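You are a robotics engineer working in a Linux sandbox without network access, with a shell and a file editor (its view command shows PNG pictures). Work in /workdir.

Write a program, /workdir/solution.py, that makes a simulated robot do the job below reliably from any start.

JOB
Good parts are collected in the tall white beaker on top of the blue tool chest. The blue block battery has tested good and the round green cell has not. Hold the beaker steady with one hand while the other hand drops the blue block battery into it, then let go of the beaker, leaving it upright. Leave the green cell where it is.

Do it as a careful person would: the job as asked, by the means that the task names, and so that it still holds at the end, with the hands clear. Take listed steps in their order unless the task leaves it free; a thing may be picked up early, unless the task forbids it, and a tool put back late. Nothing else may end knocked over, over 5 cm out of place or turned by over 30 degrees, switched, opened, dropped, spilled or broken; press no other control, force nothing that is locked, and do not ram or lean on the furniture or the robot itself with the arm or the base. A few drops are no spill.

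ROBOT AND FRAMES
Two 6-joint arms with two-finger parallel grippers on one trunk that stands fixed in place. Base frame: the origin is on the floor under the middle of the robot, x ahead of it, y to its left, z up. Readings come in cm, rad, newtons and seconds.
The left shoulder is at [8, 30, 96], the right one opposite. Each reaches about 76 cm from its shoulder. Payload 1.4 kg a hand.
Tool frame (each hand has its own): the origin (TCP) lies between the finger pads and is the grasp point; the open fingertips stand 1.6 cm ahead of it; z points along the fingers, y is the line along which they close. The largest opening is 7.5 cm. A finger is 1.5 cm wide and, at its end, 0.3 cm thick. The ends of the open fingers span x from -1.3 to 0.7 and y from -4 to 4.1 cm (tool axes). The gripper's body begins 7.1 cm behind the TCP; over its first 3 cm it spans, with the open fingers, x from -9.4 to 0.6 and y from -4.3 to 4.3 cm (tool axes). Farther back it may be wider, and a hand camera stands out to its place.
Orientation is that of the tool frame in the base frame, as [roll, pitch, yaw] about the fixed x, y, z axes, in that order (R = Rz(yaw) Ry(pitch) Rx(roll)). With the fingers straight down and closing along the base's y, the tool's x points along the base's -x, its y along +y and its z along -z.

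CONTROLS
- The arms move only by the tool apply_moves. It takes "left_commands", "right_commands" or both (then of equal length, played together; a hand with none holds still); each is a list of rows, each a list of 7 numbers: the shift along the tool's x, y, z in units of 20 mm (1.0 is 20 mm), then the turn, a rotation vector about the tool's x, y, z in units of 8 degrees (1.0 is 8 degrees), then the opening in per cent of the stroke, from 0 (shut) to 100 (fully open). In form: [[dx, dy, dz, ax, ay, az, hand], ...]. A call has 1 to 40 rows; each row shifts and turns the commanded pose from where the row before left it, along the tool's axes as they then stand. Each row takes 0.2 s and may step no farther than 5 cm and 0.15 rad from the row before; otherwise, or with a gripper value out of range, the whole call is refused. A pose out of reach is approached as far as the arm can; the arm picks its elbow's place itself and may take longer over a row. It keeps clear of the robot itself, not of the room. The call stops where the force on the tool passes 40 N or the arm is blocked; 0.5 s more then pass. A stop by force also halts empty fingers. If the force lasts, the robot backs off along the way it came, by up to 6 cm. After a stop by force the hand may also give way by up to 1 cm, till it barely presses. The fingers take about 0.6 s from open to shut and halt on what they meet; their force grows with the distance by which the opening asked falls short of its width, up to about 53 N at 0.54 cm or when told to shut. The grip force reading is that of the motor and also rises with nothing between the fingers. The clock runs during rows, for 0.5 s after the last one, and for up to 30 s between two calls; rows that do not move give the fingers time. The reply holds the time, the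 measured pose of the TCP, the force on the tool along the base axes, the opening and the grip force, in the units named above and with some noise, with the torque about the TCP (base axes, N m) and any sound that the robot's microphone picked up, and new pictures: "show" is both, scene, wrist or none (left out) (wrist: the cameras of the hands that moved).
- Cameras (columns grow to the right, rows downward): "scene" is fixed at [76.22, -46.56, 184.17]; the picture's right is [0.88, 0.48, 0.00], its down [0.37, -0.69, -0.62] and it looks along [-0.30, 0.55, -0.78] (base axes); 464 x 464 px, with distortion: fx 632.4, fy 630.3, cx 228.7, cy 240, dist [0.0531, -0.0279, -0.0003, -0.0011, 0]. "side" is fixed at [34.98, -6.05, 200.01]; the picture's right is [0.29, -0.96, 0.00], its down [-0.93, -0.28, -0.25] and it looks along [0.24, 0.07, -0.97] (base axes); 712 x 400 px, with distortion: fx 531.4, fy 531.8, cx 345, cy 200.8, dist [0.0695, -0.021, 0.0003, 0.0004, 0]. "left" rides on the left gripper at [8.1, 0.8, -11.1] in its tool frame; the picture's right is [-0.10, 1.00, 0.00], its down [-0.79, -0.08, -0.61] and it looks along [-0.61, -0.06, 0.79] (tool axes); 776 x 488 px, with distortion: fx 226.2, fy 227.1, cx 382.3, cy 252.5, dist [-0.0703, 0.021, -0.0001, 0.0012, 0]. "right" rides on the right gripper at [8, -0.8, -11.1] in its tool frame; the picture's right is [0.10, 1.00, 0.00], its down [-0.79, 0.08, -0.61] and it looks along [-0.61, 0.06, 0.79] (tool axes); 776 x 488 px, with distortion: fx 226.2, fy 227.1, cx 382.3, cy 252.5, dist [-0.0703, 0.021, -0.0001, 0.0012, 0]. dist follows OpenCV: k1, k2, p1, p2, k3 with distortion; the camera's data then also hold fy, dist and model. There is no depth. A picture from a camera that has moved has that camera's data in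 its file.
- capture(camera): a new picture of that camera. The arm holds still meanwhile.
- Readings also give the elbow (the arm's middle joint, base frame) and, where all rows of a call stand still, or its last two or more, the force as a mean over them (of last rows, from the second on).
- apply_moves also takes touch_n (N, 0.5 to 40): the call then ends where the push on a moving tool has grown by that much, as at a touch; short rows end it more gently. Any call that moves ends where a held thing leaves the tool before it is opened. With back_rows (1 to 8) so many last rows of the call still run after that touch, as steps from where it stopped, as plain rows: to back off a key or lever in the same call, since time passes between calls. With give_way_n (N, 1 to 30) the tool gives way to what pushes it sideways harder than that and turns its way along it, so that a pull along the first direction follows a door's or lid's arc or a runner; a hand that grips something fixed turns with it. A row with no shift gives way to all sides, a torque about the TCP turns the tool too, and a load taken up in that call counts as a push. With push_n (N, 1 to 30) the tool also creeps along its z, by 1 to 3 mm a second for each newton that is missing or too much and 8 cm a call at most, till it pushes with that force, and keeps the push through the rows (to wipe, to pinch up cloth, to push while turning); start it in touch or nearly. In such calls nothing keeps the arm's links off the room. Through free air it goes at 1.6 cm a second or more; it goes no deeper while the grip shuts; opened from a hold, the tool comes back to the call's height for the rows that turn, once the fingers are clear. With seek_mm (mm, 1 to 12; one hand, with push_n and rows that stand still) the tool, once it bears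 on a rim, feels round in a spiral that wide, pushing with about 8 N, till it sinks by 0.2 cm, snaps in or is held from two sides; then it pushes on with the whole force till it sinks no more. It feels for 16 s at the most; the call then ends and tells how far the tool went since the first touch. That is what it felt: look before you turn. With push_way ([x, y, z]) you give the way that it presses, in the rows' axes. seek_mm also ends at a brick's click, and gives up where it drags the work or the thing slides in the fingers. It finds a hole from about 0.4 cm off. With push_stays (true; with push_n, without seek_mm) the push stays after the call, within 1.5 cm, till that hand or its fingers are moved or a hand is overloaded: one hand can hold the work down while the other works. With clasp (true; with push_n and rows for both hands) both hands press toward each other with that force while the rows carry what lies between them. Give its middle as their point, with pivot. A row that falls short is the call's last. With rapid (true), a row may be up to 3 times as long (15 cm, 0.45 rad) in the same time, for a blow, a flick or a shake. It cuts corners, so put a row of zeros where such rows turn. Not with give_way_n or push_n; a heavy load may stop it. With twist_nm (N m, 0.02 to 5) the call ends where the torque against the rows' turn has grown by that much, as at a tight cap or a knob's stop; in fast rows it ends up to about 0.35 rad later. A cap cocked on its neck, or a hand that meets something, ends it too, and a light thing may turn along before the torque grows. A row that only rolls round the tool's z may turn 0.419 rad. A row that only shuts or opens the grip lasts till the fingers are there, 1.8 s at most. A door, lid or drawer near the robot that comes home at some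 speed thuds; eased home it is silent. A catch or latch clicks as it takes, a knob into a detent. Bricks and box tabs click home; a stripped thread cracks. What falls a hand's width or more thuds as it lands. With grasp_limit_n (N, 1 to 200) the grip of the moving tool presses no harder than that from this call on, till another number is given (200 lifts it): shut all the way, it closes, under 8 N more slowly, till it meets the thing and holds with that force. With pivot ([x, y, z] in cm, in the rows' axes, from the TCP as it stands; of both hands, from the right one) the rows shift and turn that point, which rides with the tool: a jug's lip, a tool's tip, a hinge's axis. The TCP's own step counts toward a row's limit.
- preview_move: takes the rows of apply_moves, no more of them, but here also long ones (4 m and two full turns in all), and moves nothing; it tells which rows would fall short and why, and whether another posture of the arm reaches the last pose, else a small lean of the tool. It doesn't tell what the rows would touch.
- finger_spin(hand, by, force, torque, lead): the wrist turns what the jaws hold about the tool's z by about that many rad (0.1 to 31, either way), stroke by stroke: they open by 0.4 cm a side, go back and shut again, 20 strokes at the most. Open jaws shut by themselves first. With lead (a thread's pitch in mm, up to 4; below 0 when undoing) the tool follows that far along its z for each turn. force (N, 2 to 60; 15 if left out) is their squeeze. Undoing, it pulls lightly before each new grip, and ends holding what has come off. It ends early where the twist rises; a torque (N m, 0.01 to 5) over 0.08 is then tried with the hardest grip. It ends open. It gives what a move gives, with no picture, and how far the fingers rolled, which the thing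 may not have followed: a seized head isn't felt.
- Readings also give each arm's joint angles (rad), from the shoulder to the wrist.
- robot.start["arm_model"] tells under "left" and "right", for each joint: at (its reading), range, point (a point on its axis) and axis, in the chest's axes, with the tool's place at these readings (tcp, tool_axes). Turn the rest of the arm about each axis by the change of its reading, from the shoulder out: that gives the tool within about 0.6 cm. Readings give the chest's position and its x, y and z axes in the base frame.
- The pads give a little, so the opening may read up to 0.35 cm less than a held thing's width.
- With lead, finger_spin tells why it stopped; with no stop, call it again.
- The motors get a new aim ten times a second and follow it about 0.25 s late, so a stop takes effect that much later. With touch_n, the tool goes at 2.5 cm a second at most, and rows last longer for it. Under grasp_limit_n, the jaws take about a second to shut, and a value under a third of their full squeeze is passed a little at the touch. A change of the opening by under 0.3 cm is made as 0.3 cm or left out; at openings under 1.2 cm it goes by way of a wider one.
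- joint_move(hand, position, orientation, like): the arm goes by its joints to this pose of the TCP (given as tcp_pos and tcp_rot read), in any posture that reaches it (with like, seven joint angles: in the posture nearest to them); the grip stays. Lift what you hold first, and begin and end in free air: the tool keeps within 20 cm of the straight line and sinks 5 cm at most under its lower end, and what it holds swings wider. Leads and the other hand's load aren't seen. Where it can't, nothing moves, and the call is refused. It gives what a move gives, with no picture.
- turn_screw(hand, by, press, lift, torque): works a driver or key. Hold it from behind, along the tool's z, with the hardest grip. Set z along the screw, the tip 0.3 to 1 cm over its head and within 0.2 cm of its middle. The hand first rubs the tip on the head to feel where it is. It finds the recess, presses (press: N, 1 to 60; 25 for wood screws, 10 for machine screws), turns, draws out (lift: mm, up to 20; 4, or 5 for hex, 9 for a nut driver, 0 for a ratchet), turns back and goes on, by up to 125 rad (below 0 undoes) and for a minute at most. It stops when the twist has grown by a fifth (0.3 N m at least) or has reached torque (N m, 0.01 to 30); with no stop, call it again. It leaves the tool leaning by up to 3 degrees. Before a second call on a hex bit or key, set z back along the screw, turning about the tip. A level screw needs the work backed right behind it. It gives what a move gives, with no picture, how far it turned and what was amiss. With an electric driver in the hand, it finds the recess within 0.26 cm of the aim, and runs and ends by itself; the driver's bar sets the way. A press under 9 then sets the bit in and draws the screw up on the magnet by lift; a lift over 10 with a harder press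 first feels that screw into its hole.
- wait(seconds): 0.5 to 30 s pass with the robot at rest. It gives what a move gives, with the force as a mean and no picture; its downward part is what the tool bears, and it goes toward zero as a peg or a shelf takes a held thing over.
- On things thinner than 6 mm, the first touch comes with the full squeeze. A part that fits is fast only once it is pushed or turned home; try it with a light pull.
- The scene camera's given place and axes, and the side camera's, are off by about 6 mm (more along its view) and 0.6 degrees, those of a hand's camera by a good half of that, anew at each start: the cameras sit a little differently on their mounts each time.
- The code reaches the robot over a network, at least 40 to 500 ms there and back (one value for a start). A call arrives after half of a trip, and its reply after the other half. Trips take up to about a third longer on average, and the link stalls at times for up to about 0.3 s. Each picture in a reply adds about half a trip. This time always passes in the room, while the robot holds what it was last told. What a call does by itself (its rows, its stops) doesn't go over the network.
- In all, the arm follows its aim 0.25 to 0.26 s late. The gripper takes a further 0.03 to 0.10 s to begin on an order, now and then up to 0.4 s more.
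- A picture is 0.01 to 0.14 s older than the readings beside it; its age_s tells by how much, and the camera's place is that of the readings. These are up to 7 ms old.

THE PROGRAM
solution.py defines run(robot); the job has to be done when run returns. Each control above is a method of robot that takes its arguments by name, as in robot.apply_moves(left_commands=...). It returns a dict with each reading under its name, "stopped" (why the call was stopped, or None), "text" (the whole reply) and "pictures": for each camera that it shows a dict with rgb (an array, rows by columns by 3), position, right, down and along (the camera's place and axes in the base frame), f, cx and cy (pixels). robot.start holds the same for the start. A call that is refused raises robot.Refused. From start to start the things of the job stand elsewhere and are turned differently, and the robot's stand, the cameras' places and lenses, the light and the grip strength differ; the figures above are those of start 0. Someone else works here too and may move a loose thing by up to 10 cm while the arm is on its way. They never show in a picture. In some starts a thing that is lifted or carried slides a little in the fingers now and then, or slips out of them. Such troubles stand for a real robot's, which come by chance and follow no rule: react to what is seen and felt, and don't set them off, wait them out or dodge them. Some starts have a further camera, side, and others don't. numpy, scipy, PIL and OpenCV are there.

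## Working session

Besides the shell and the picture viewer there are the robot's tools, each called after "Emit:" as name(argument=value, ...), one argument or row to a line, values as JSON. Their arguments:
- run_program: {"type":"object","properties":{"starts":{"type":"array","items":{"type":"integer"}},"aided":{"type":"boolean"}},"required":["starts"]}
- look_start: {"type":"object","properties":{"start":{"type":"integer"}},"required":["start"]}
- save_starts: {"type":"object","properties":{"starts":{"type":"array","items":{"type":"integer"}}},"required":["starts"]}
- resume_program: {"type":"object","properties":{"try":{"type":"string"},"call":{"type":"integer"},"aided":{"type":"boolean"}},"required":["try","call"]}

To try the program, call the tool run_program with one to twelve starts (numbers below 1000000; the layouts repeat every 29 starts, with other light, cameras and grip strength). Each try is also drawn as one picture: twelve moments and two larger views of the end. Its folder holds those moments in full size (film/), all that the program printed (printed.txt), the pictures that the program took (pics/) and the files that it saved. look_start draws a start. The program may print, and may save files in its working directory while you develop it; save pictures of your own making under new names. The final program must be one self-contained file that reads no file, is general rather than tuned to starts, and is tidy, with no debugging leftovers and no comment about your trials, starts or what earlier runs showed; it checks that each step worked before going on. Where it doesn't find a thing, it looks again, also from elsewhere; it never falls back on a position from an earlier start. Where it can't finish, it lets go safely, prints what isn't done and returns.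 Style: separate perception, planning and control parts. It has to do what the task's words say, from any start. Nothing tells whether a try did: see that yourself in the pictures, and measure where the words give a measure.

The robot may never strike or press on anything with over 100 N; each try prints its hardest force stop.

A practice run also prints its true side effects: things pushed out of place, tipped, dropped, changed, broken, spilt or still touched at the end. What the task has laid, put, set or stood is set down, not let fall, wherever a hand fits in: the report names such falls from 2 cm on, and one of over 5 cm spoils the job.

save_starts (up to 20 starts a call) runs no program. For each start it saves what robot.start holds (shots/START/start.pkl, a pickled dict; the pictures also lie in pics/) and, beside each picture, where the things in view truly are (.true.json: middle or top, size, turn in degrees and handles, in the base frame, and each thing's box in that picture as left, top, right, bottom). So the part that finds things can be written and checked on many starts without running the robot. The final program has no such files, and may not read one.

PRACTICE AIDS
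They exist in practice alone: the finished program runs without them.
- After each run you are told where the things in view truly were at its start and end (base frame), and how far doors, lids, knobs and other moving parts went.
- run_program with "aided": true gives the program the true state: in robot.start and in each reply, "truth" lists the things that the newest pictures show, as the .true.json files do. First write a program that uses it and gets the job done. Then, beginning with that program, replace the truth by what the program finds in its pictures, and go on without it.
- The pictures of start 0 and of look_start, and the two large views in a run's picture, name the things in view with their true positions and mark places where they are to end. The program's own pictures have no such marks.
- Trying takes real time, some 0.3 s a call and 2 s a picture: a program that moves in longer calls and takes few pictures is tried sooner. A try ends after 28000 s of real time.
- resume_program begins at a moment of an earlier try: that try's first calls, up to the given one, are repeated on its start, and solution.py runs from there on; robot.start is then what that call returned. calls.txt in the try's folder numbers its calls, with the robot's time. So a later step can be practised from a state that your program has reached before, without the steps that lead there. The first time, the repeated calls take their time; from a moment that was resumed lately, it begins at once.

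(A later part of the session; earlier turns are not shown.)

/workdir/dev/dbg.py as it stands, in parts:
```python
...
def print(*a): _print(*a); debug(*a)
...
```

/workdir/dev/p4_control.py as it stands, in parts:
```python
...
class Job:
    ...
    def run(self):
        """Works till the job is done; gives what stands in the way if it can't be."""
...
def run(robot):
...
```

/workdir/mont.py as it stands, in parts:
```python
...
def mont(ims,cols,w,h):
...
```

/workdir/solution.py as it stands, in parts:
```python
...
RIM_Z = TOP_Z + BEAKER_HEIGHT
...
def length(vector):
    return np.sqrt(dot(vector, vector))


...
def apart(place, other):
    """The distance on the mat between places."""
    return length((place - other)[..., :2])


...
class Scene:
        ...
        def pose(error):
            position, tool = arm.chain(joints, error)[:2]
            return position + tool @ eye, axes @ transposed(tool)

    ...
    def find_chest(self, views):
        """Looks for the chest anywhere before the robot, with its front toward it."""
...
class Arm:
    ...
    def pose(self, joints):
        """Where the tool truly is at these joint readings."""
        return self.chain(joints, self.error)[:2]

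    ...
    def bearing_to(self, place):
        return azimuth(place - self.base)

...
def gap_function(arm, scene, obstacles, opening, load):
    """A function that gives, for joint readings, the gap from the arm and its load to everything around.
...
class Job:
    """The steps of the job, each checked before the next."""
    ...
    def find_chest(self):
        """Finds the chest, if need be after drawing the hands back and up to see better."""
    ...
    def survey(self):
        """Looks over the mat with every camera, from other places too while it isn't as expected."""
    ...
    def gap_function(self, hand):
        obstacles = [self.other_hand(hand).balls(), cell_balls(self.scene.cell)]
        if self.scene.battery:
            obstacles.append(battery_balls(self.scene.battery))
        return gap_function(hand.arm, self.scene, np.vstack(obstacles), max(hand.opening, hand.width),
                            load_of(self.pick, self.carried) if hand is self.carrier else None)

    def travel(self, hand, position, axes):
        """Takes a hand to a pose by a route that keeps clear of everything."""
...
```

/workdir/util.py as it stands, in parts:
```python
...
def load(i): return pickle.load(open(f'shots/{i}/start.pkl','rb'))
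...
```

Emit:
run_program(
  starts=[348,351,353,357,358,360,363,364,366,369,372,375],
)

```text
start 348: the program ran to its end; ended at 118 s after 60 calls; force stops 0; side effects: none; picture: runs/033_start348/film.png
truly, at the start (base frame, cm): block battery middle [65.2, -7.9, 98.4], turned -64.0 degrees; water beaker middle [61.7, 3.1, 102.5], turned 5.0 degrees; rechargeable cell middle [60.0, 14.9, 96.7], turned -90.0 degrees; top tool chest drawer middle [66.1, 5.0, 87.2], slid to 0.0 (shut 0.0, open 37.5); second tool chest drawer middle [66.1, 5.0, 77.9], slid to 0.0 (shut 0.0, open 37.5); third tool chest drawer middle [66.1, 5.0, 68.5], slid to 0.0 (shut 0.0, open 37.5)
truly, at the end (base frame, cm): block battery middle [62.1, 2.6, 98.8], turned -43.0 degrees; water beaker middle [62.0, 3.0, 102.5], turned 6.0 degrees; rechargeable cell middle [60.0, 14.9, 96.7], turned -90.0 degrees
truly, parts that move: top tool chest drawer slides from 0 (shut) to 375 (open) mm: 0 at the start, 0 to 0 on the way, 0 at the end; second tool chest drawer slides from 0 (shut) to 375 (open) mm: 0 at the start, 0 to 0 on the way, 0 at the end; third tool chest drawer slides from 0 (shut) to 375 (open) mm: 0 at the start, 0 to 0 on the way, 0 at the end; fourth tool chest drawer slides from 0 (shut) to 375 (open) mm: 0 at the start, 0 to 0 on the way, 0 at the end
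Done: the battery is in the beaker, which stands upright and free.

start 351: the program ran to its end; ended at 175 s after 89 calls; force stops 0; side effects: none; picture: runs/033_start351/film.png
truly, at the start (base frame, cm): block battery middle [57.6, -24.1, 98.4], turned 104.0 degrees; water beaker middle [58.4, -15.4, 102.5], turned -172.0 degrees; rechargeable cell middle [60.0, 5.5, 96.7], turned -90.0 degrees; top tool chest drawer middle [66.1, 5.0, 87.2], slid to 0.0 (shut 0.0, open 37.5); second tool chest drawer middle [66.1, 5.0, 77.9], slid to 0.0 (shut 0.0, open 37.5); third tool chest drawer middle [66.1, 5.0, 68.5], slid to 0.0 (shut 0.0, open 37.5)
truly, at the end (base frame, cm): block battery middle [58.6, -14.7, 98.8], turned 37.0 degrees; water beaker middle [58.6, -15.1, 102.5], turned -175.0 degrees; rechargeable cell middle [60.0, 5.5, 96.7], turned -90.0 degrees
truly, parts that move: top tool chest drawer slides from 0 (shut) to 375 (open) mm: 0 at the start, 0 to 0 on the way, 0 at the end; second tool chest drawer slides from 0 (shut) to 375 (open) mm: 0 at the start, 0 to 0 on the way, 0 at the end; third tool chest drawer slides from 0 (shut) to 375 (open) mm: 0 at the start, 0 to 0 on the way, 0 at the end; fourth tool chest drawer slides from 0 (shut) to 375 (open) mm: 0 at the start, 0 to 0 on the way, 0 at the end
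Done: the battery is in the beaker, which stands upright and free.

start 353: the program ran to its end; ended at 168 s after 86 calls; force stops 0; side effects: none; picture: runs/033_start353/film.png
truly, at the start (base frame, cm): block battery middle [61.9, -26.4, 98.4], turned 24.0 degrees; water beaker middle [59.5, -15.8, 102.5], turned 7.0 degrees; rechargeable cell middle [60.0, 12.6, 96.7], turned -90.0 degrees; top tool chest drawer middle [66.1, 5.0, 87.2], slid to 0.0 (shut 0.0, open 37.5); second tool chest drawer middle [66.1, 5.0, 77.9], slid to 0.0 (shut 0.0, open 37.5); third tool chest drawer middle [66.1, 5.0, 68.5], slid to 0.0 (shut 0.0, open 37.5)
truly, at the end (base frame, cm): block battery middle [60.3, -15.7, 98.8], turned -40.0 degrees; water beaker middle [59.7, -15.8, 102.5], turned 9.0 degrees; rechargeable cell middle [60.0, 12.6, 96.7], turned -90.0 degrees
truly, parts that move: top tool chest drawer slides from 0 (shut) to 375 (open) mm: 0 at the start, 0 to 0 on the way, 0 at the end; second tool chest drawer slides from 0 (shut) to 375 (open) mm: 0 at the start, 0 to 0 on the way, 0 at the end; third tool chest drawer slides from 0 (shut) to 375 (open) mm: 0 at the start, 0 to 0 on the way, 0 at the end; fourth tool chest drawer slides from 0 (shut) to 375 (open) mm: 0 at the start, 0 to 0 on the way, 0 at the end
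Done: the battery is in the beaker, which stands upright and free.

start 357: the program ran to its end; ended at 177 s after 87 calls; force stops 0; side effects: none; picture: runs/033_start357/film.png
truly, at the start (base frame, cm): block battery middle [61.4, -27.2, 98.4], turned 4.0 degrees; water beaker middle [64.4, -11.4, 102.5], turned 6.0 degrees; rechargeable cell middle [65.0, 9.5, 96.7], turned -90.0 degrees; top tool chest drawer middle [71.1, 5.0, 87.2], slid to 0.0 (shut 0.0, open 37.5); second tool chest drawer middle [71.1, 5.0, 77.9], slid to 0.0 (shut 0.0, open 37.5); third tool chest drawer middle [71.1, 5.0, 68.5], slid to 0.0 (shut 0.0, open 37.5)
truly, at the end (base frame, cm): block battery middle [65.0, -11.0, 98.8], turned -35.0 degrees; water beaker middle [64.2, -11.3, 102.5], turned 10.0 degrees; rechargeable cell middle [65.0, 9.5, 96.7], turned -90.0 degrees
truly, parts that move: top tool chest drawer slides from 0 (shut) to 375 (open) mm: 0 at the start, 0 to 0 on the way, 0 at the end; second tool chest drawer slides from 0 (shut) to 375 (open) mm: 0 at the start, 0 to 0 on the way, 0 at the end; third tool chest drawer slides from 0 (shut) to 375 (open) mm: 0 at the start, 0 to 0 on the way, 0 at the end; fourth tool chest drawer slides from 0 (shut) to 375 (open) mm: 0 at the start, 0 to 0 on the way, 0 at the end
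Done: the battery is in the beaker, which stands upright and free.

start 358: the program ran to its end; ended at 188 s after 95 calls; force stops 0; side effects: none; picture: runs/033_start358/film.png
truly, at the start (base frame, cm): block battery middle [59.0, -17.0, 98.4], turned -94.0 degrees; water beaker middle [68.2, -15.6, 102.5], turned 108.0 degrees; rechargeable cell middle [60.0, 6.0, 96.7], turned -90.0 degrees; top tool chest drawer middle [66.1, 5.0, 87.2], slid to 0.0 (shut 0.0, open 37.5); second tool chest drawer middle [66.1, 5.0, 77.9], slid to 0.0 (shut 0.0, open 37.5); third tool chest drawer middle [66.1, 5.0, 68.5], slid to 0.0 (shut 0.0, open 37.5)
truly, at the end (base frame, cm): water beaker middle [67.5, -13.8, 102.5], turned 99.0 degrees; rechargeable cell middle [60.0, 6.0, 96.7], turned -90.0 degrees
truly, parts that move: top tool chest drawer slides from 0 (shut) to 375 (open) mm: 0 at the start, 0 to 0 on the way, 0 at the end; second tool chest drawer slides from 0 (shut) to 375 (open) mm: 0 at the start, 0 to 0 on the way, 0 at the end; third tool chest drawer slides from 0 (shut) to 375 (open) mm: 0 at the start, 0 to 0 on the way, 0 at the end; fourth tool chest drawer slides from 0 (shut) to 375 (open) mm: 0 at the start, 0 to 0 on the way, 0 at the end
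Done: the battery is in the beaker, which stands upright and free.

start 360: the program ran to its end; ended at 150 s after 75 calls; force stops 0; side effects: none; picture: runs/033_start360/film.png
truly, at the start (base frame, cm): block battery middle [57.1, -10.6, 98.4], turned 28.0 degrees; water beaker middle [49.7, 9.1, 102.5], turned -77.0 degrees; rechargeable cell middle [50.0, 26.1, 96.7], turned -90.0 degrees; top tool chest drawer middle [56.1, 15.0, 87.2], slid to 0.0 (shut 0.0, open 37.5); second tool chest drawer middle [56.1, 15.0, 77.9], slid to 0.0 (shut 0.0, open 37.5); third tool chest drawer middle [56.1, 15.0, 68.5], slid to 0.0 (shut 0.0, open 37.5); fourth tool chest drawer middle [56.1, 15.0, 59.2], slid to 0.0 (shut 0.0, open 37.5); console top shell middle [73.0, 29.1, 97.9], turned -87.0 degrees; disc drive middle [75.9, -8.0, 98.0], turned -95.0 degrees
truly, at the end (base frame, cm): block battery middle [53.9, 17.4, 97.3], turned 74.0 degrees; water beaker middle [52.7, 17.5, 102.5], turned -77.0 degrees; rechargeable cell middle [50.0, 26.1, 96.7], turned -90.0 degrees; top tool chest drawer middle [56.1, 15.0, 87.2], slid to 0.0 (shut 0.0, open 37.5); console top shell middle [73.0, 29.1, 97.9], turned -87.0 degrees
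truly, parts that move: top tool chest drawer slides from 0 (shut) to 375 (open) mm: 0 at the start, 0 to 0 on the way, 0 at the end; second tool chest drawer slides from 0 (shut) to 375 (open) mm: 0 at the start, 0 to 0 on the way, 0 at the end; third tool chest drawer slides from 0 (shut) to 375 (open) mm: 0 at the start, 0 to 0 on the way, 0 at the end; fourth tool chest drawer slides from 0 (shut) to 375 (open) mm: 0 at the start, 0 to 0 on the way, 0 at the end
Setback: the things don't stand as they did.
Done: the battery is in the beaker, which stands upright and free.

start 363: the program ran to its end; ended at 145 s after 75 calls; force stops 0; side effects: none; picture: runs/033_start363/film.png
truly, at the start (base frame, cm): block battery middle [47.3, 25.5, 98.4], turned -114.0 degrees; water beaker middle [52.9, 37.6, 102.5], turned 146.0 degrees; rechargeable cell middle [29.3, 48.5, 96.7], turned -45.0 degrees; top tool chest drawer middle [39.7, 46.8, 87.2], slid to 0.0 (shut 0.0, open 37.5); console top shell middle [43.4, 66.9, 97.9], turned -42.0 degrees; second tool chest drawer middle [39.7, 46.8, 77.9], slid to 0.0 (shut 0.0, open 37.5); third tool chest drawer middle [39.7, 46.8, 68.5], slid to 0.0 (shut 0.0, open 37.5)
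truly, at the end (base frame, cm): block battery middle [53.5, 38.4, 98.8], turned -123.0 degrees; water beaker middle [53.0, 38.0, 102.5], turned 145.0 degrees; rechargeable cell middle [29.3, 48.5, 96.7], turned -45.0 degrees; top tool chest drawer middle [39.7, 46.8, 87.2], slid to 0.0 (shut 0.0, open 37.5); console top shell middle [43.4, 66.9, 97.9], turned -42.0 degrees; disc drive middle [69.9, 44.5, 98.0], turned -50.0 degrees; second tool chest drawer middle [39.7, 46.8, 77.9], slid to 0.0 (shut 0.0, open 37.5)
truly, parts that move: top tool chest drawer slides from 0 (shut) to 375 (open) mm: 0 at the start, 0 to 0 on the way, 0 at the end; second tool chest drawer slides from 0 (shut) to 375 (open) mm: 0 at the start, 0 to 0 on the way, 0 at the end; third tool chest drawer slides from 0 (shut) to 375 (open) mm: 0 at the start, 0 to 0 on the way, 0 at the end
Done: the battery is in the beaker, which stands upright and free.

start 364: the program ran to its end; ended at 259 s after 116 calls; force stops 0; side effects: none; picture: runs/033_start364/film.png
truly, at the start (base frame, cm): block battery middle [63.1, 33.9, 98.4], turned 42.0 degrees; water beaker middle [47.9, 29.6, 102.5], turned 155.0 degrees; rechargeable cell middle [32.9, 44.9, 96.7], turned -45.0 degrees; top tool chest drawer middle [36.1, 50.3, 87.2], slid to 0.0 (shut 0.0, open 37.5); second tool chest drawer middle [36.1, 50.3, 77.9], slid to 0.0 (shut 0.0, open 37.5); console top shell middle [47.0, 63.3, 97.9], turned -42.0 degrees; third tool chest drawer middle [36.1, 50.3, 68.5], slid to 0.0 (shut 0.0, open 37.5); disc drive middle [66.4, 48.0, 98.0], turned -50.0 degrees
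truly, at the end (base frame, cm): block battery middle [55.2, 34.5, 97.7], turned -123.0 degrees; water beaker middle [54.5, 33.5, 102.5], turned 155.0 degrees; rechargeable cell middle [32.9, 44.9, 96.7], turned -45.0 degrees; console top shell middle [47.0, 63.3, 97.9], turned -42.0 degrees; top tool chest drawer middle [36.1, 50.3, 87.2], slid to 0.0 (shut 0.0, open 37.5); disc drive middle [66.4, 48.1, 98.0], turned -50.0 degrees; second tool chest drawer middle [36.1, 50.3, 77.9], slid to 0.0 (shut 0.0, open 37.5)
truly, parts that move: top tool chest drawer slides from 0 (shut) to 375 (open) mm: 0 at the start, 0 to 0 on the way, 0 at the end; second tool chest drawer slides from 0 (shut) to 375 (open) mm: 0 at the start, 0 to 0 on the way, 0 at the end; third tool chest drawer slides from 0 (shut) to 375 (open) mm: 0 at the start, 0 to 0 on the way, 0 at the end; fourth tool chest drawer slides from 0 (shut) to 375 (open) mm: 0 at the start, 0 to 0 on the way, 0 at the end
Setback: the things don't stand as they did.
Done: the battery is in the beaker, which stands upright and free.

start 366: the program ran to its end; ended at 134 s after 60 calls; force stops 0; side effects: none; picture: runs/033_start366/film.png
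truly, at the start (base frame, cm): block battery middle [56.9, -17.1, 98.4], turned -110.0 degrees; water beaker middle [55.1, -8.5, 102.5], turned 3.0 degrees; rechargeable cell middle [55.0, 7.4, 96.7], turned -90.0 degrees; top tool chest drawer middle [61.1, 5.0, 87.2], slid to 0.0 (shut 0.0, open 37.5); second tool chest drawer middle [61.1, 5.0, 77.9], slid to 0.0 (shut 0.0, open 37.5); third tool chest drawer middle [61.1, 5.0, 68.5], slid to 0.0 (shut 0.0, open 37.5)
truly, at the end (base frame, cm): block battery middle [56.0, -7.3, 99.1], turned -137.0 degrees; water beaker middle [55.5, -8.8, 102.5], turned 3.0 degrees; rechargeable cell middle [55.0, 7.4, 96.7], turned -90.0 degrees; top tool chest drawer middle [61.1, 5.0, 87.2], slid to 0.0 (shut 0.0, open 37.5)
truly, parts that move: top tool chest drawer slides from 0 (shut) to 375 (open) mm: 0 at the start, 0 to 0 on the way, 0 at the end; second tool chest drawer slides from 0 (shut) to 375 (open) mm: 0 at the start, 0 to 0 on the way, 0 at the end; third tool chest drawer slides from 0 (shut) to 375 (open) mm: 0 at the start, 0 to 0 on the way, 0 at the end
Done: the battery is in the beaker, which stands upright and free.

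start 369: the program ran to its end; ended at 120 s after 60 calls; force stops 0; side effects: none; picture: runs/033_start369/film.png
truly, at the start (base frame, cm): block battery middle [53.8, -9.0, 98.4], turned -86.0 degrees; water beaker middle [56.8, 2.4, 102.5], turned 94.0 degrees; rechargeable cell middle [55.0, 15.9, 96.7], turned -90.0 degrees; top tool chest drawer middle [61.1, 5.0, 87.2], slid to 0.0 (shut 0.0, open 37.5); second tool chest drawer middle [61.1, 5.0, 77.9], slid to 0.0 (shut 0.0, open 37.5); third tool chest drawer middle [61.1, 5.0, 68.5], slid to 0.0 (shut 0.0, open 37.5)
truly, at the end (base frame, cm): block battery middle [56.8, 2.1, 98.8], turned -34.0 degrees; water beaker middle [57.1, 2.1, 102.5], turned 94.0 degrees; rechargeable cell middle [55.0, 15.9, 96.7], turned -90.0 degrees; top tool chest drawer middle [61.1, 5.0, 87.2], slid to 0.0 (shut 0.0, open 37.5)
truly, parts that move: top tool chest drawer slides from 0 (shut) to 375 (open) mm: 0 at the start, 0 to 0 on the way, 0 at the end; second tool chest drawer slides from 0 (shut) to 375 (open) mm: 0 at the start, 0 to 0 on the way, 0 at the end; third tool chest drawer slides from 0 (shut) to 375 (open) mm: 0 at the start, 0 to 0 on the way, 0 at the end; fourth tool chest drawer slides from 0 (shut) to 375 (open) mm: 0 at the start, 0 to 0 on the way, 0 at the end
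Done: the battery is in the beaker, which stands upright and free.

start 372: the program ran to its end; ended at 116 s after 60 calls; force stops 0; side effects: none; picture: runs/033_start372/film.png
truly, at the start (base frame, cm): block battery middle [57.0, -15.6, 98.4], turned 68.0 degrees; water beaker middle [50.0, 6.0, 102.5], turned -76.0 degrees; rechargeable cell middle [50.0, 23.0, 96.7], turned -90.0 degrees; top tool chest drawer middle [56.1, 15.0, 87.2], slid to 0.0 (shut 0.0, open 37.5); second tool chest drawer middle [56.1, 15.0, 77.9], slid to 0.0 (shut 0.0, open 37.5); third tool chest drawer middle [56.1, 15.0, 68.5], slid to 0.0 (shut 0.0, open 37.5); fourth tool chest drawer middle [56.1, 15.0, 59.2], slid to 0.0 (shut 0.0, open 37.5); console top shell middle [73.0, 26.0, 97.9], turned -87.0 degrees; disc drive middle [75.9, -8.0, 98.0], turned -95.0 degrees
truly, at the end (base frame, cm): block battery middle [50.9, 7.1, 98.8], turned 53.0 degrees; water beaker middle [50.0, 6.0, 102.5], turned -76.0 degrees; rechargeable cell middle [50.0, 23.0, 96.7], turned -90.0 degrees; top tool chest drawer middle [56.1, 15.0, 87.2], slid to 0.0 (shut 0.0, open 37.5); console top shell middle [73.0, 26.0, 97.9], turned -87.0 degrees
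truly, parts that move: top tool chest drawer slides from 0 (shut) to 375 (open) mm: 0 at the start, 0 to 0 on the way, 0 at the end; second tool chest drawer slides from 0 (shut) to 375 (open) mm: 0 at the start, 0 to 0 on the way, 0 at the end; third tool chest drawer slides from 0 (shut) to 375 (open) mm: 0 at the start, 0 to 0 on the way, 0 at the end; fourth tool chest drawer slides from 0 (shut) to 375 (open) mm: 0 at the start, 0 to 0 on the way, 0 at the end
Done: the battery is in the beaker, which stands upright and free.

start 375: the program ran to its end; ended at 182 s after 91 calls; force stops 0; side effects: none; picture: runs/033_start375/film.png
truly, at the start (base frame, cm): block battery middle [55.5, 19.0, 98.4], turned -46.0 degrees; water beaker middle [50.5, 36.6, 102.5], turned 133.0 degrees; rechargeable cell middle [33.3, 44.5, 96.7], turned -45.0 degrees; top tool chest drawer middle [39.7, 46.8, 87.2], slid to 0.0 (shut 0.0, open 37.5); console top shell middle [47.4, 62.9, 97.9], turned -42.0 degrees; second tool chest drawer middle [39.7, 46.8, 77.9], slid to 0.0 (shut 0.0, open 37.5); third tool chest drawer middle [39.7, 46.8, 68.5], slid to 0.0 (shut 0.0, open 37.5)
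truly, at the end (base frame, cm): water beaker middle [56.4, 29.5, 102.5], turned 130.0 degrees; rechargeable cell middle [33.3, 44.5, 96.7], turned -45.0 degrees; top tool chest drawer middle [39.7, 46.8, 87.2], slid to 0.0 (shut 0.0, open 37.5); console top shell middle [47.4, 62.9, 97.9], turned -42.0 degrees; disc drive middle [69.9, 44.5, 98.0], turned -50.0 degrees; second tool chest drawer middle [39.7, 46.8, 77.9], slid to 0.0 (shut 0.0, open 37.5)
truly, parts that move: top tool chest drawer slides from 0 (shut) to 375 (open) mm: 0 at the start, 0 to 0 on the way, 0 at the end; second tool chest drawer slides from 0 (shut) to 375 (open) mm: 0 at the start, 0 to 0 on the way, 0 at the end; third tool chest drawer slides from 0 (shut) to 375 (open) mm: 0 at the start, 0 to 0 on the way, 0 at the end
Setback: the things don't stand as they did.
Done: the battery is in the beaker, which stands upright and free.
```

View /workdir/runs/033_start358/film.png

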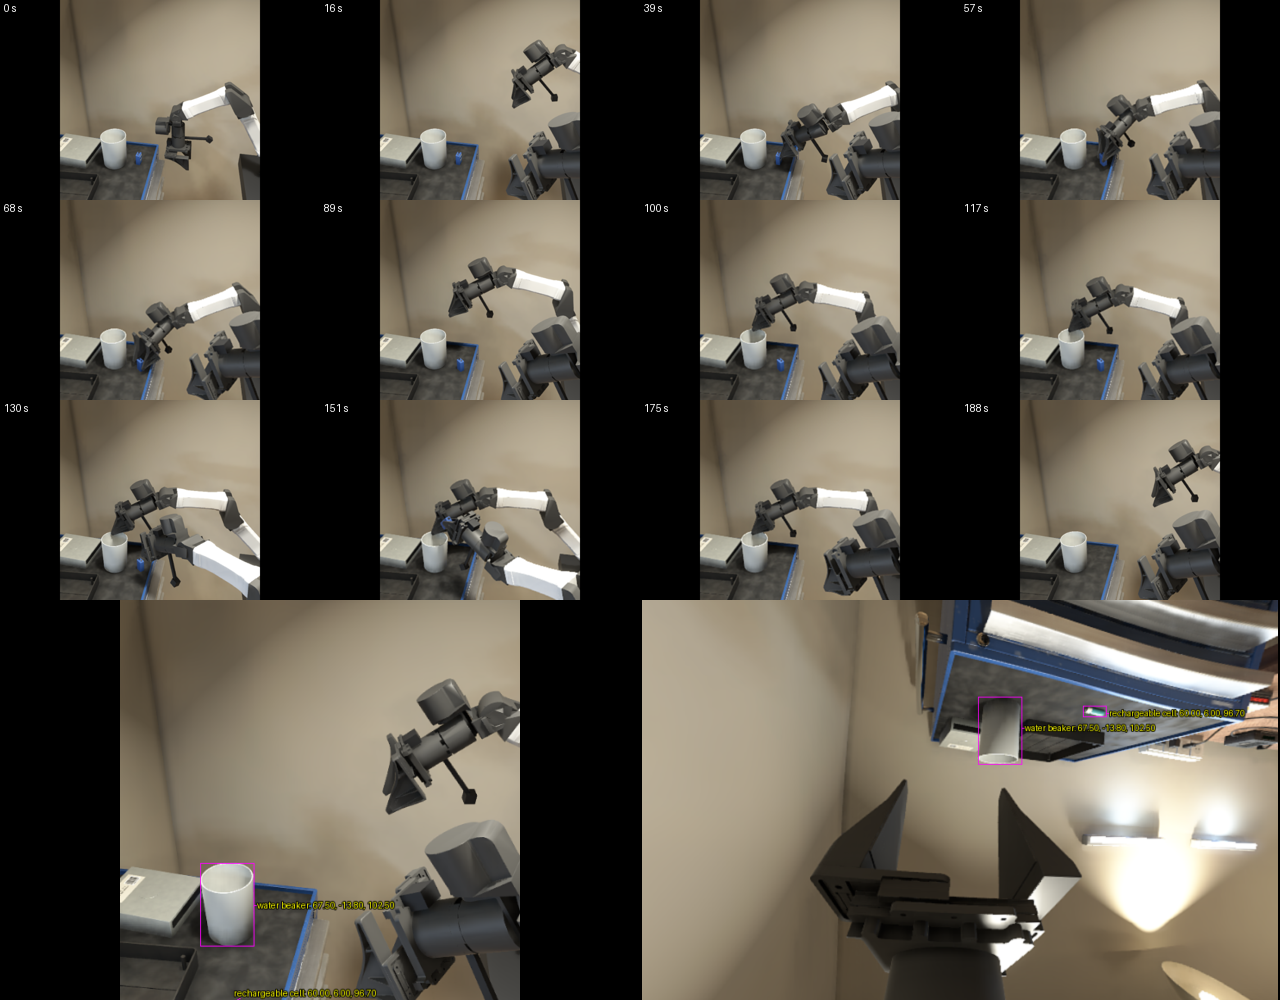

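View /workdir/runs/033_start375/film.png

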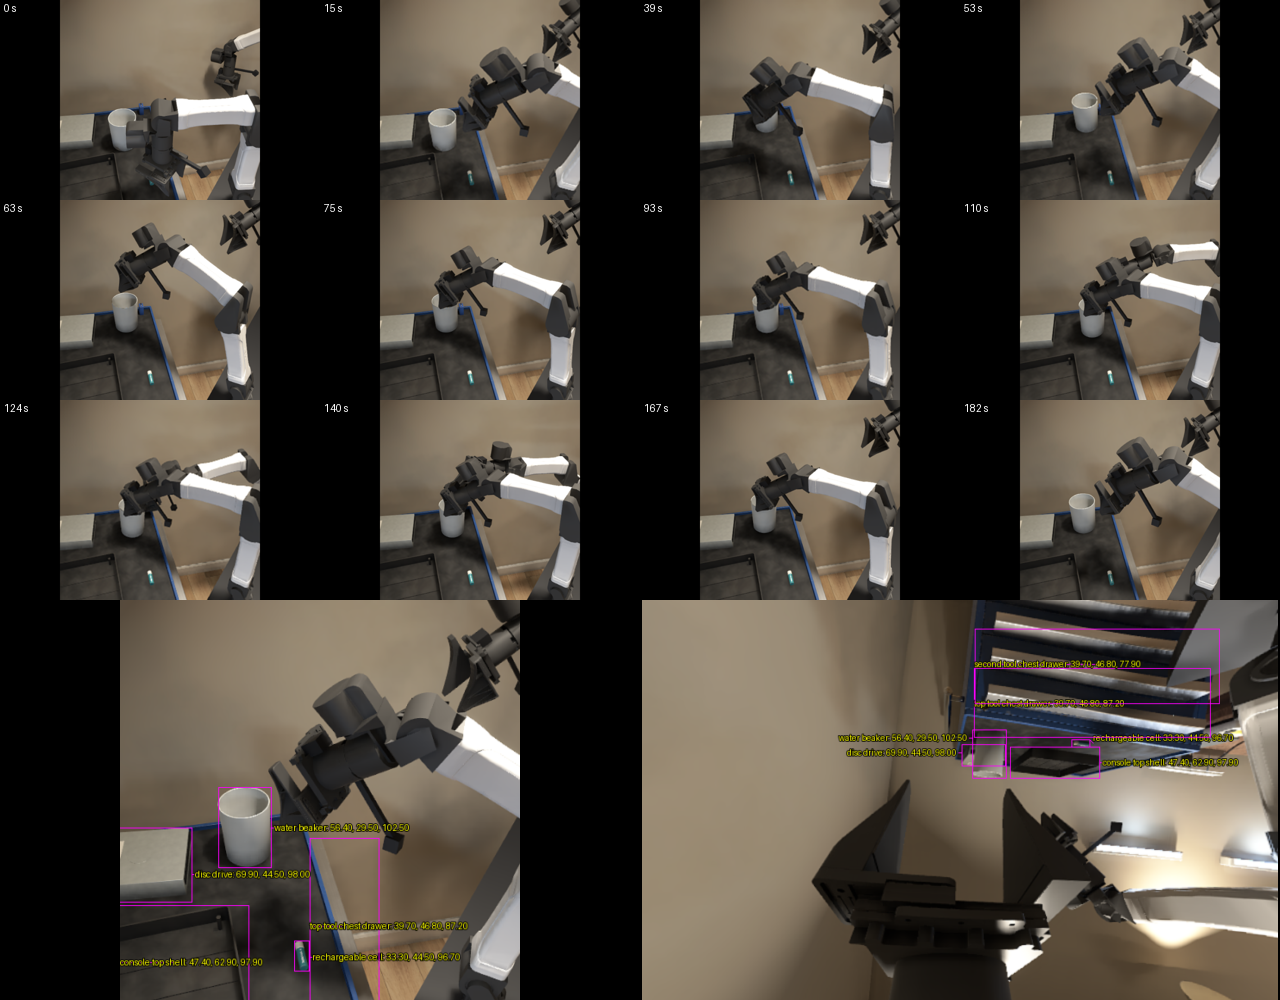

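```bash
cd /workdir && for s in 358 375 360 364; do echo == $s; ls runs/033_start$s runs/033_start$s/film; ls runs/033_start$s/pics | grep png | tr '\n' ' '; echo; done; cat mont.py; head -30 runs/033_start375/calls.txt | cut -c1-200
```

```text
== 358
runs/033_start358:
calls.txt
film
film.png
pics
printed.txt
solution.py

runs/033_start358/film:
00_0s.png
01_16s.png
02_39s.png
03_57s.png
04_68s.png
05_89s.png
06_100s.png
07_117s.png
08_130s.png
09_151s.png
10_175s.png
11_188s.png
000_left.png 000_right.png 000_scene.png 000_side.png 001_scene.png 002_side.png 006_scene.png 007_side.png 008_left.png 009_right.png 012_scene.png 013_side.png 014_right.png 017_scene.png 018_side.png 019_right.png 028_scene.png 029_side.png 030_right.png 042_scene.png 043_side.png 044_left.png 045_right.png 048_scene.png 049_side.png 050_right.png 053_scene.png 054_side.png 055_right.png 058_scene.png 059_side.png 060_right.png 064_scene.png 065_side.png 066_right.png 071_scene.png 072_side.png 073_right.png 076_scene.png 077_side.png 078_left.png 080_scene.png 081_side.png 082_left.png 089_scene.png 090_side.png 091_left.png 093_scene.png 094_side.png 095_left.png 098_scene.png 099_side.png 100_left.png 111_scene.png 112_side.png 113_left.png 114_right.png 
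== 375
runs/033_start375:
calls.txt
film
film.png
pics
printed.txt
solution.py

runs/033_start375/film:
00_0s.png
01_15s.png
02_39s.png
03_53s.png
04_63s.png
05_75s.png
06_93s.png
07_110s.png
08_124s.png
09_140s.png
10_167s.png
11_182s.png
000_left.png 000_right.png 000_scene.png 000_side.png 001_scene.png 002_side.png 007_scene.png 008_side.png 009_left.png 010_right.png 013_scene.png 014_side.png 015_left.png 018_scene.png 019_side.png 020_left.png 027_scene.png 028_side.png 029_left.png 030_right.png 033_scene.png 034_side.png 035_left.png 038_scene.png 039_side.png 040_left.png 043_scene.png 044_side.png 045_left.png 049_scene.png 050_side.png 051_left.png 059_scene.png 060_side.png 061_left.png 064_scene.png 065_side.png 066_right.png 069_scene.png 070_side.png 071_right.png 078_scene.png 079_side.png 080_right.png 082_scene.png 083_side.png 084_right.png 086_scene.png 087_side.png 088_right.png 099_scene.png 100_side.png 101_left.png 107_scene.png 108_side.png 109_left.png 110_right.png 
== 360
runs/033_start360:
calls.txt
film
film.png
pics
printed.txt
solution.py

runs/033_start360/film:
00_0s.png
01_17s.png
02_33s.png
03_46s.png
04_62s.png
05_69s.png
06_74s.png
07_92s.png
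08_98s.png
09_115s.png
10_134s.png
11_150s.png
000_left.png 000_right.png 000_scene.png 000_side.png 001_scene.png 002_side.png 007_scene.png 008_side.png 009_left.png 010_right.png 013_scene.png 014_side.png 015_left.png 018_scene.png 019_side.png 020_left.png 026_scene.png 027_side.png 028_left.png 029_right.png 032_scene.png 033_side.png 034_left.png 037_scene.png 038_side.png 039_left.png 042_scene.png 043_side.png 044_left.png 048_scene.png 049_side.png 050_left.png 053_scene.png 054_side.png 055_right.png 058_scene.png 059_side.png 060_right.png 067_scene.png 068_side.png 069_right.png 071_scene.png 072_side.png 073_right.png 075_scene.png 076_side.png 077_right.png 088_scene.png 089_side.png 090_left.png 091_right.png 
== 364
runs/033_start364:
calls.txt
film
film.png
pics
printed.txt
solution.py

runs/033_start364/film:
00_0s.png
01_34s.png
02_42s.png
03_65s.png
04_86s.png
05_109s.png
06_127s.png
07_150s.png
08_178s.png
09_204s.png
10_230s.png
11_259s.png
000_left.png 000_right.png 000_scene.png 000_side.png 001_scene.png 002_side.png 006_scene.png 007_side.png 008_left.png 009_right.png 012_scene.png 013_side.png 014_left.png 017_scene.png 018_side.png 019_left.png 027_scene.png 028_side.png 029_left.png 041_scene.png 042_side.png 043_left.png 044_right.png 047_scene.png 048_side.png 049_left.png 055_scene.png 056_side.png 057_left.png 058_right.png 061_scene.png 062_side.png 063_left.png 065_scene.png 066_side.png 067_left.png 069_scene.png 070_side.png 071_left.png 075_scene.png 076_side.png 077_left.png 085_scene.png 086_side.png 087_left.png 090_scene.png 091_side.png 092_right.png 094_scene.png 095_side.png 096_right.png 102_scene.png 103_side.png 104_right.png 106_scene.png 107_side.png 108_right.png 110_scene.png 111_side.png 112_right.png 125_scene.png 126_side.png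 127_left.png 132_scene.png 133_side.png 134_left.png 135_right.png 
import pickle, sys, numpy as np, cv2
def mont(ims,cols,w,h):
    rows=(len(ims)+cols-1)//cols
    out=np.zeros((rows*h,cols*w,3),np.uint8)
    for k,(n,im) in enumerate(ims):
        s=min(w/im.shape[1],h/im.shape[0])
        im=cv2.resize(im,None,fx=s,fy=s,interpolation=cv2.INTER_AREA if s<1 else cv2.INTER_CUBIC)[:h,:w].copy()
        cv2.putText(im,str(n),(4,16),cv2.FONT_HERSHEY_SIMPLEX,0.55,(255,255,0),2)
        out[k//cols*h:k//cols*h+im.shape[0],k%cols*w:k%cols*w+im.shape[1]]=im
    return out
if __name__=='__main__':
    S={i:pickle.load(open(f'shots/{i}/start.pkl','rb')) for i in range(40)}
    for a in range(0,40,20):
        cv2.imwrite(f'v/scene{a}.png',mont([(i,S[i]['pictures']['scene']['rgb']) for i in range(a,a+20)],5,400,400)[...,::-1])
        cv2.imwrite(f'v/side{a}.png',mont([(i,S[i]['pictures']['side']['rgb']) for i in range(a,a+20)],4,500,290)[...,::-1])
    for i in S:
        p=S[i]['pictures']; print(i,p['side']['position'],p['side']['along'],p['side']['rgb'].shape,p['side']['f'],p['scene']['f'],p['left']['f'],p['left']['rgb'].shape,S[i]['left_tcp_rot'],S[i]['right_tcp_rot'])
1 0.2 s capture
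2 0.6 s capture
3 9.6 s apply_moves
4 14.7 s apply_moves
5 14.9 s capture
6 15.3 s capture
7 15.7 s capture
8 16.0 s capture
9 32.5 s apply_moves
10 32.7 s capture
11 33.0 s capture
12 33.4 s capture
13 39.3 s apply_moves
14 39.5 s capture
15 39.8 s capture
16 40.2 s capture
17 46.0 s wait
18 48.6 s apply_moves
19 50.8 s apply_moves
20 52.6 s apply_moves
21 52.8 s capture
22 53.1 s capture
23 53.5 s capture
24 53.9 s capture
25 63.1 s apply_moves
26 63.4 s capture
27 63.7 s capture
28 64.1 s capture
29 69.1 s apply_moves
30 69.3 s capture
```

```bash
cd /workdir && python3 - <<'EOF'
import cv2, json, numpy as np
from mont import mont
def crop(run,name,P,half):
    im=cv2.imread(f'runs/{run}/pics/{name}.png')
    import os
    jp=f'runs/{run}/pics/{name}.json'
    if not os.path.exists(jp): jp=f'runs/{run}/pics/000_{name.split("_")[1]}.json'
    j=json.load(open(jp))
    d=np.array(P)-j['position']; l=np.array([j['right'],j['down'],j['along']])@d
    u,v=int(j['cx']+j['f']*l[0]/l[2]),int(j['cy']+j['f']*l[1]/l[2])
    im=cv2.copyMakeBorder(im,400,400,400,400,cv2.BORDER_CONSTANT)
    return (f'{run[-3:]} {name}',im[v+400-half:v+400+half,u+400-half:u+400+half])
a='033_start358';b='033_start375'
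ims=[crop(a,n,[67.5,-13.8,107],h) for n,h in (('094_side',70),('095_left',170),('099_side',70),('112_side',70))]
ims+=[crop(b,n,[56.4,29.5,107],h) for n,h in (('087_side',70),('088_right',170),('100_side',70),('108_side',70))]
cv2.imwrite('v/end33.png',mont(ims,4,400,400))
ims=[]
for r,P in ((b,[53,33,103]),('033_start360',[51,13,103]),('033_start364',[51,31,103])):
    ims+=[crop(r,n,P,110) for n in (('008_side','014_side','019_side','028_side') if r!='033_start364' else ('007_side','013_side','018_side','028_side'))]
    if r=='033_start364': ims+=[crop(r,n,P,110) for n in ('042_side','048_side','056_side','062_side')]
cv2.imwrite('v/jump33.png',mont(ims,4,360,360))
EOF
```

```text
[ WARN:0@0.628] global loadsave.cpp:275 findDecoder imread_('runs/033_start360/pics/028_side.png'): can't open/read file: check file path/integrity
Traceback (most recent call last):
  File "<stdin>", line 21, in <module>
  File "/workdir/mont.py", line 9, in mont
    out[k//cols*h:k//cols*h+im.shape[0],k%cols*w:k%cols*w+im.shape[1]]=im
    ~~~^^^^^^^^^^^^^^^^^^^^^^^^^^^^^^^^^^^^^^^^^^^^^^^^^^^^^^^^^^^^^^^
ValueError: could not broadcast input array from shape (360,360) into shape (360,360,3)
```

View /workdir/v/end33.png

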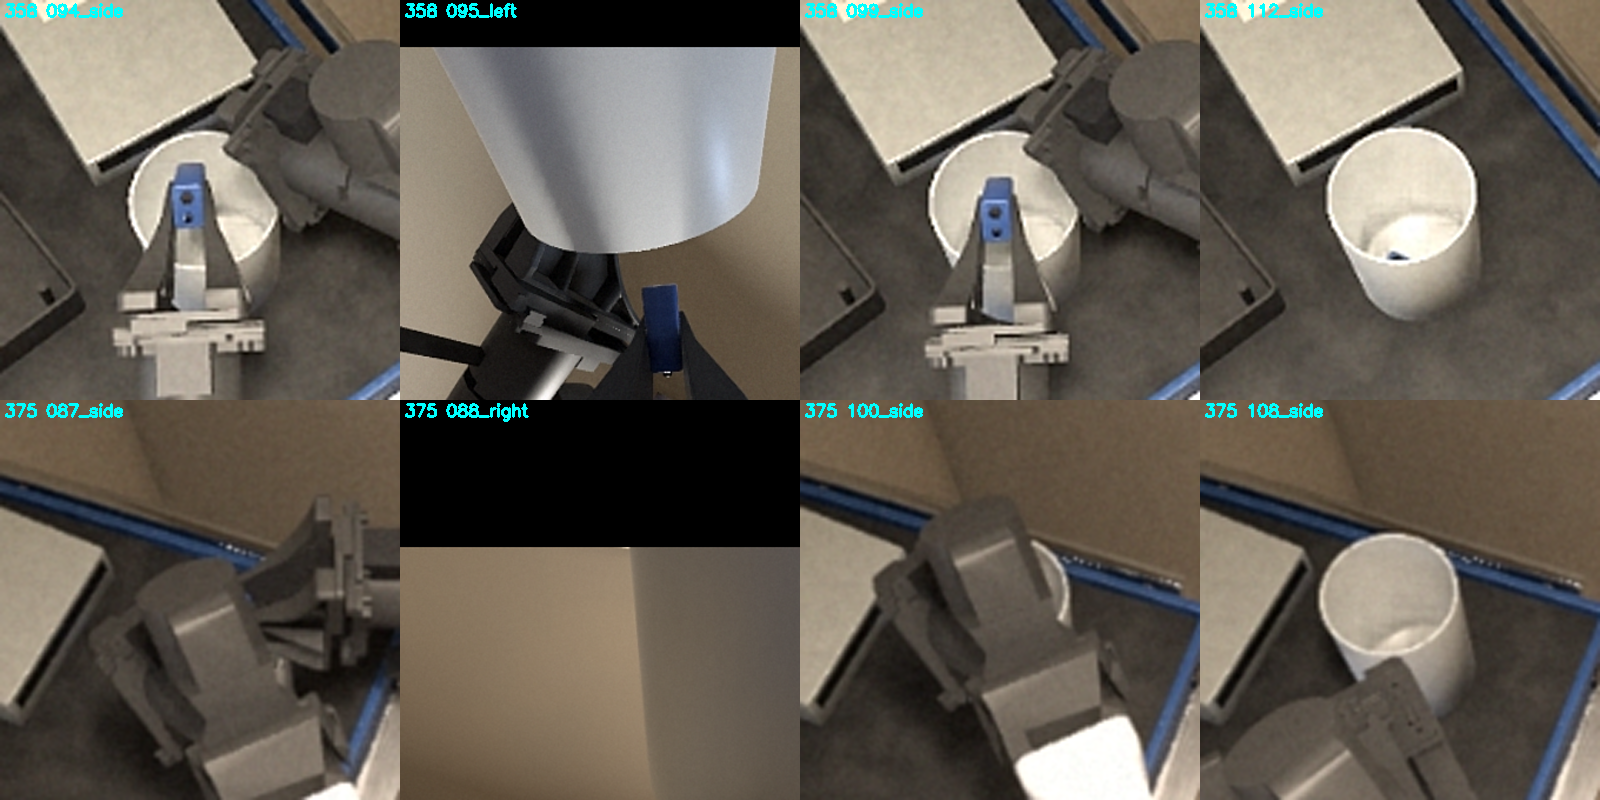

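View /workdir/v/jump33.png

```text
The path /workdir/v/jump33.png does not exist. Please provide a valid path.
```

```bash
cd /workdir && python3 - <<'EOF'
import cv2, json, os, numpy as np
from mont import mont
def crop(run,name,P,half):
    im=cv2.imread(f'runs/{run}/pics/{name}.png')
    jp=f'runs/{run}/pics/{name}.json'
    if not os.path.exists(jp): jp=f'runs/{run}/pics/000_{name.split("_")[1]}.json'
    j=json.load(open(jp))
    d=np.array(P)-j['position']; l=np.array([j['right'],j['down'],j['along']])@d
    u,v=int(j['cx']+j['f']*l[0]/l[2]),int(j['cy']+j['f']*l[1]/l[2])
    im=cv2.copyMakeBorder(im,400,400,400,400,cv2.BORDER_CONSTANT)
    return (f'{run[-3:]} {name}',im[v+400-half:v+400+half,u+400-half:u+400+half])
ims=[]
for r,P,ns in (('033_start375',[53,33,103],('007','013','018','027')),('033_start360',[51,13,103],('007','013','018','026')),('033_start364',[51,31,103],('006','012','017','027','041','047','055','061'))):
    ims+=[crop(r,n+'_scene',P,110) for n in ns]
cv2.imwrite('v/jump33.png',mont(ims,4,330,330))
print(json.load(open('runs/033_start375/pics/000_side.json')))
EOF
tail -5 runs/033_start375/calls.txt
```

```text
{'position': [0.87, 33.74, 203.46], 'right': [-0.4455, -0.8953, 0.0], 'down': [-0.8261, 0.4111, -0.3855], 'along': [0.3451, -0.1717, -0.9227], 'f': 531.4, 'cx': 345.0, 'cy': 200.8, 'fy': 531.8, 'dist': [0.0695, -0.021, 0.0003, 0.0004, 0], 'model': 'radial', 'age_s': 0.038}
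87 180.5 s apply_moves
88 180.7 s capture
89 181.1 s capture
90 181.4 s capture
91 181.8 s capture
```

View /workdir/v/jump33.png

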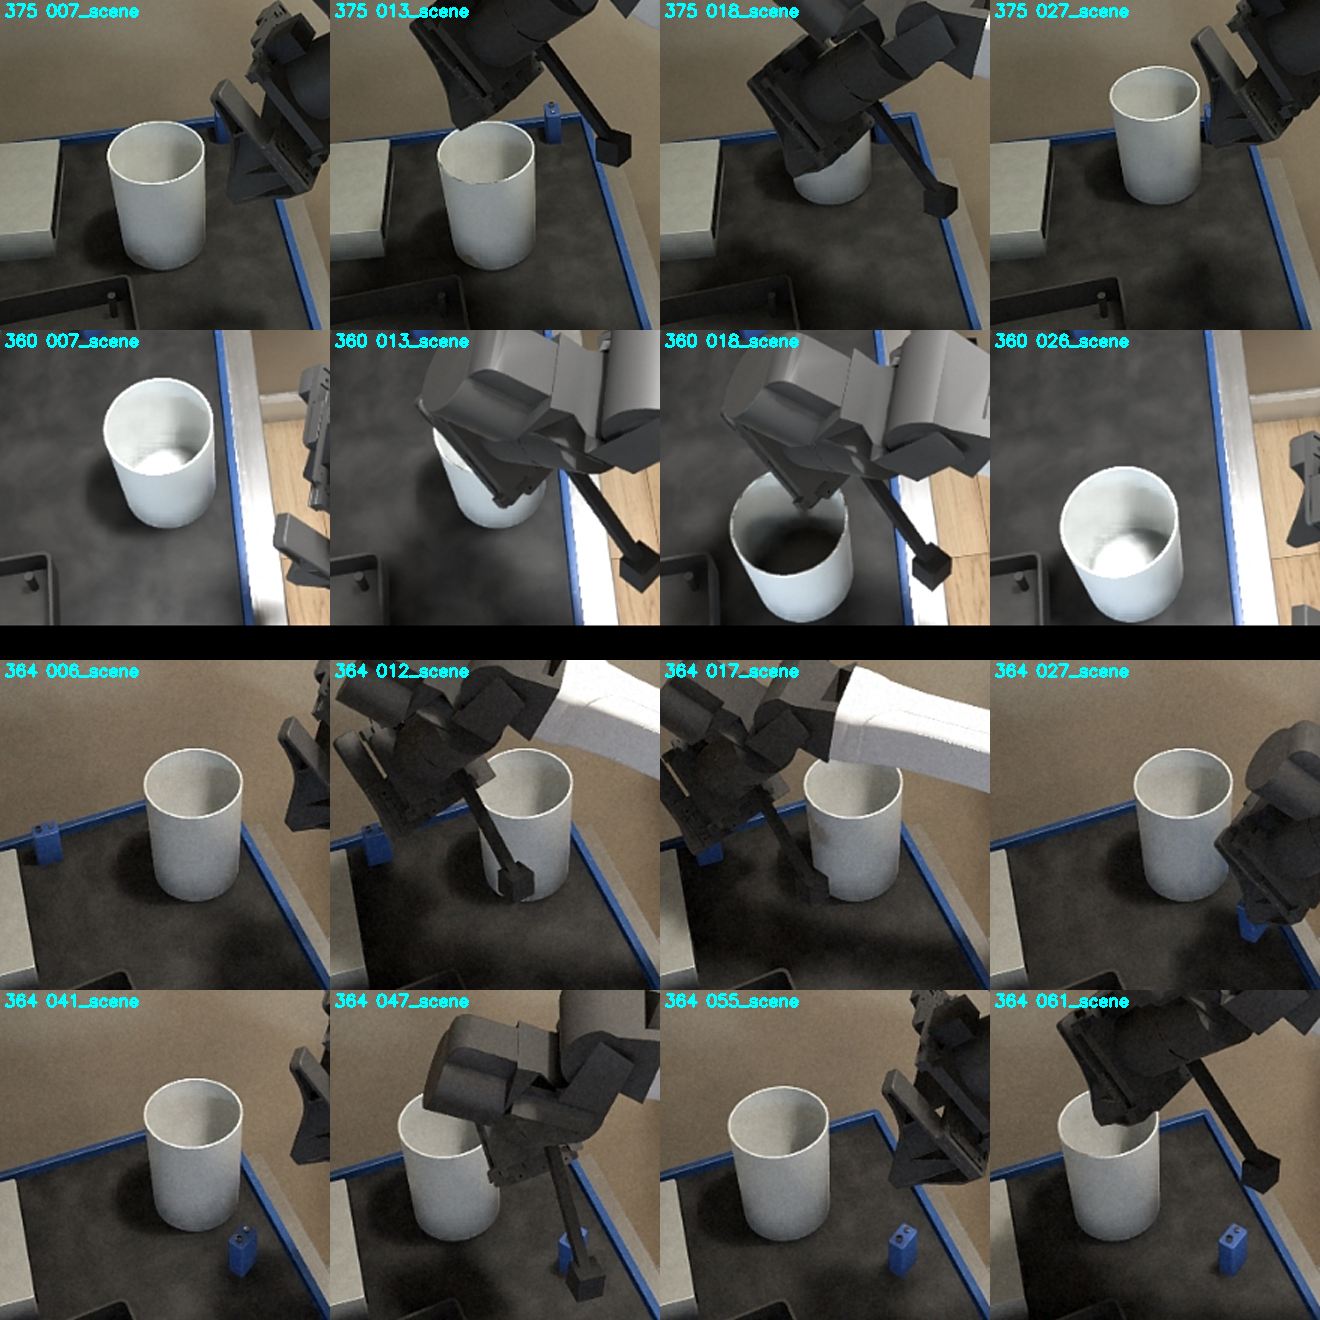

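```bash
cd /workdir && cat old/final3.py > /tmp/peek.py && cat >> /tmp/peek.py <<'EOF'


def run(robot):
    job = Job(robot)
    job.find_chest()
    job.dropped = True
    job.survey()
    hand, sc = job.hands["left"], job.scene
    arm, rng = hand.arm, np.random.default_rng(0)
    q = rng.uniform(arm.limits[0] + 0.1, arm.limits[1] - 0.1, (600000, 6))
    q[:, 0] = -arm.bearing_to(sc.beaker.place) + rng.normal(0, 0.2, len(q))
    p, R = arm.pose(q)
    eye = p + R @ np.array([8.1, 0.8, -11.1])
    look = R @ np.array([-0.61, -0.06, 0.79])
    ok = (apart(eye, sc.beaker.place) < 3) & (eye[:, 2] > RIM_Z + 5) & (look[:, 2] < -0.75) & (q[:, 2] > 0.55)
    q, eye = q[ok], eye[ok]
    gap = job.gap_function(hand)(q)
    print(len(q), (gap > 3).sum())
    q = q[gap > 3]
    best = q[np.argmin(length(q - hand.joints))]
    job.travel(hand, *arm.pose(best))
    robot.capture(camera="left")
EOF
cp /tmp/peek.py solution.py
```

```text
(no output)
```

Emit:
resume_program(
  try="033_start375",
  call=91,
)

```text
start 375: the program crashed; ended at 182 s after 0 calls; force stops 0; side effects: none; picture: runs/034_start375/film.png
truly, at the start (base frame, cm): block battery middle [55.5, 19.0, 98.4], turned -46.0 degrees; water beaker middle [50.5, 36.6, 102.5], turned 133.0 degrees; rechargeable cell middle [33.3, 44.5, 96.7], turned -45.0 degrees; top tool chest drawer middle [39.7, 46.8, 87.2], slid to 0.0 (shut 0.0, open 37.5); console top shell middle [47.4, 62.9, 97.9], turned -42.0 degrees; second tool chest drawer middle [39.7, 46.8, 77.9], slid to 0.0 (shut 0.0, open 37.5); third tool chest drawer middle [39.7, 46.8, 68.5], slid to 0.0 (shut 0.0, open 37.5)
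truly, at the end (base frame, cm): block battery middle [55.2, 28.8, 97.3], turned -57.0 degrees; water beaker middle [56.4, 29.5, 102.5], turned 130.0 degrees; rechargeable cell middle [33.3, 44.5, 96.7], turned -45.0 degrees; top tool chest drawer middle [39.7, 46.8, 87.2], slid to 0.0 (shut 0.0, open 37.5); console top shell middle [47.4, 62.9, 97.9], turned -42.0 degrees; disc drive middle [69.9, 44.5, 98.0], turned -50.0 degrees; second tool chest drawer middle [39.7, 46.8, 77.9], slid to 0.0 (shut 0.0, open 37.5)
truly, parts that move: top tool chest drawer slides from 0 (shut) to 375 (open) mm: 0 at the start, 0 to 0 on the way, 0 at the end; second tool chest drawer slides from 0 (shut) to 375 (open) mm: 0 at the start, 0 to 0 on the way, 0 at the end; third tool chest drawer slides from 0 (shut) to 375 (open) mm: 0 at the start, 0 to 0 on the way, 0 at the end
Traceback (most recent call last):
  File "solution.py", line 1787, in run
    job.find_chest()
    ~~~~~~~~~~~~~~^^
  File "solution.py", line 1471, in find_chest
    self.scene.find_chest(views)
    ~~~~~~~~~~~~~~~~~~~~~^^^^^^^
  File "solution.py", line 600, in find_chest
    fit = fit_outlines(belief, views, [chest], 16)
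  File "solution.py", line 438, in fit_outlines
    offsets, ratings, slopes = (np.concatenate(part) for part in zip(*terms))
    ^^^^^^^^^^^^^^^^^^^^^^^^
ValueError: not enough values to unpack (expected 3, got 0)
```

```bash
cd /workdir && cp old/final3.py solution.py && md5sum solution.py runs/033_start375/solution.py && ls runs | tail -2
```

```text
5eca59436a23b5df807964b1a39de614  solution.py
5eca59436a23b5df807964b1a39de614  runs/033_start375/solution.py
033_start375
034_start375
```

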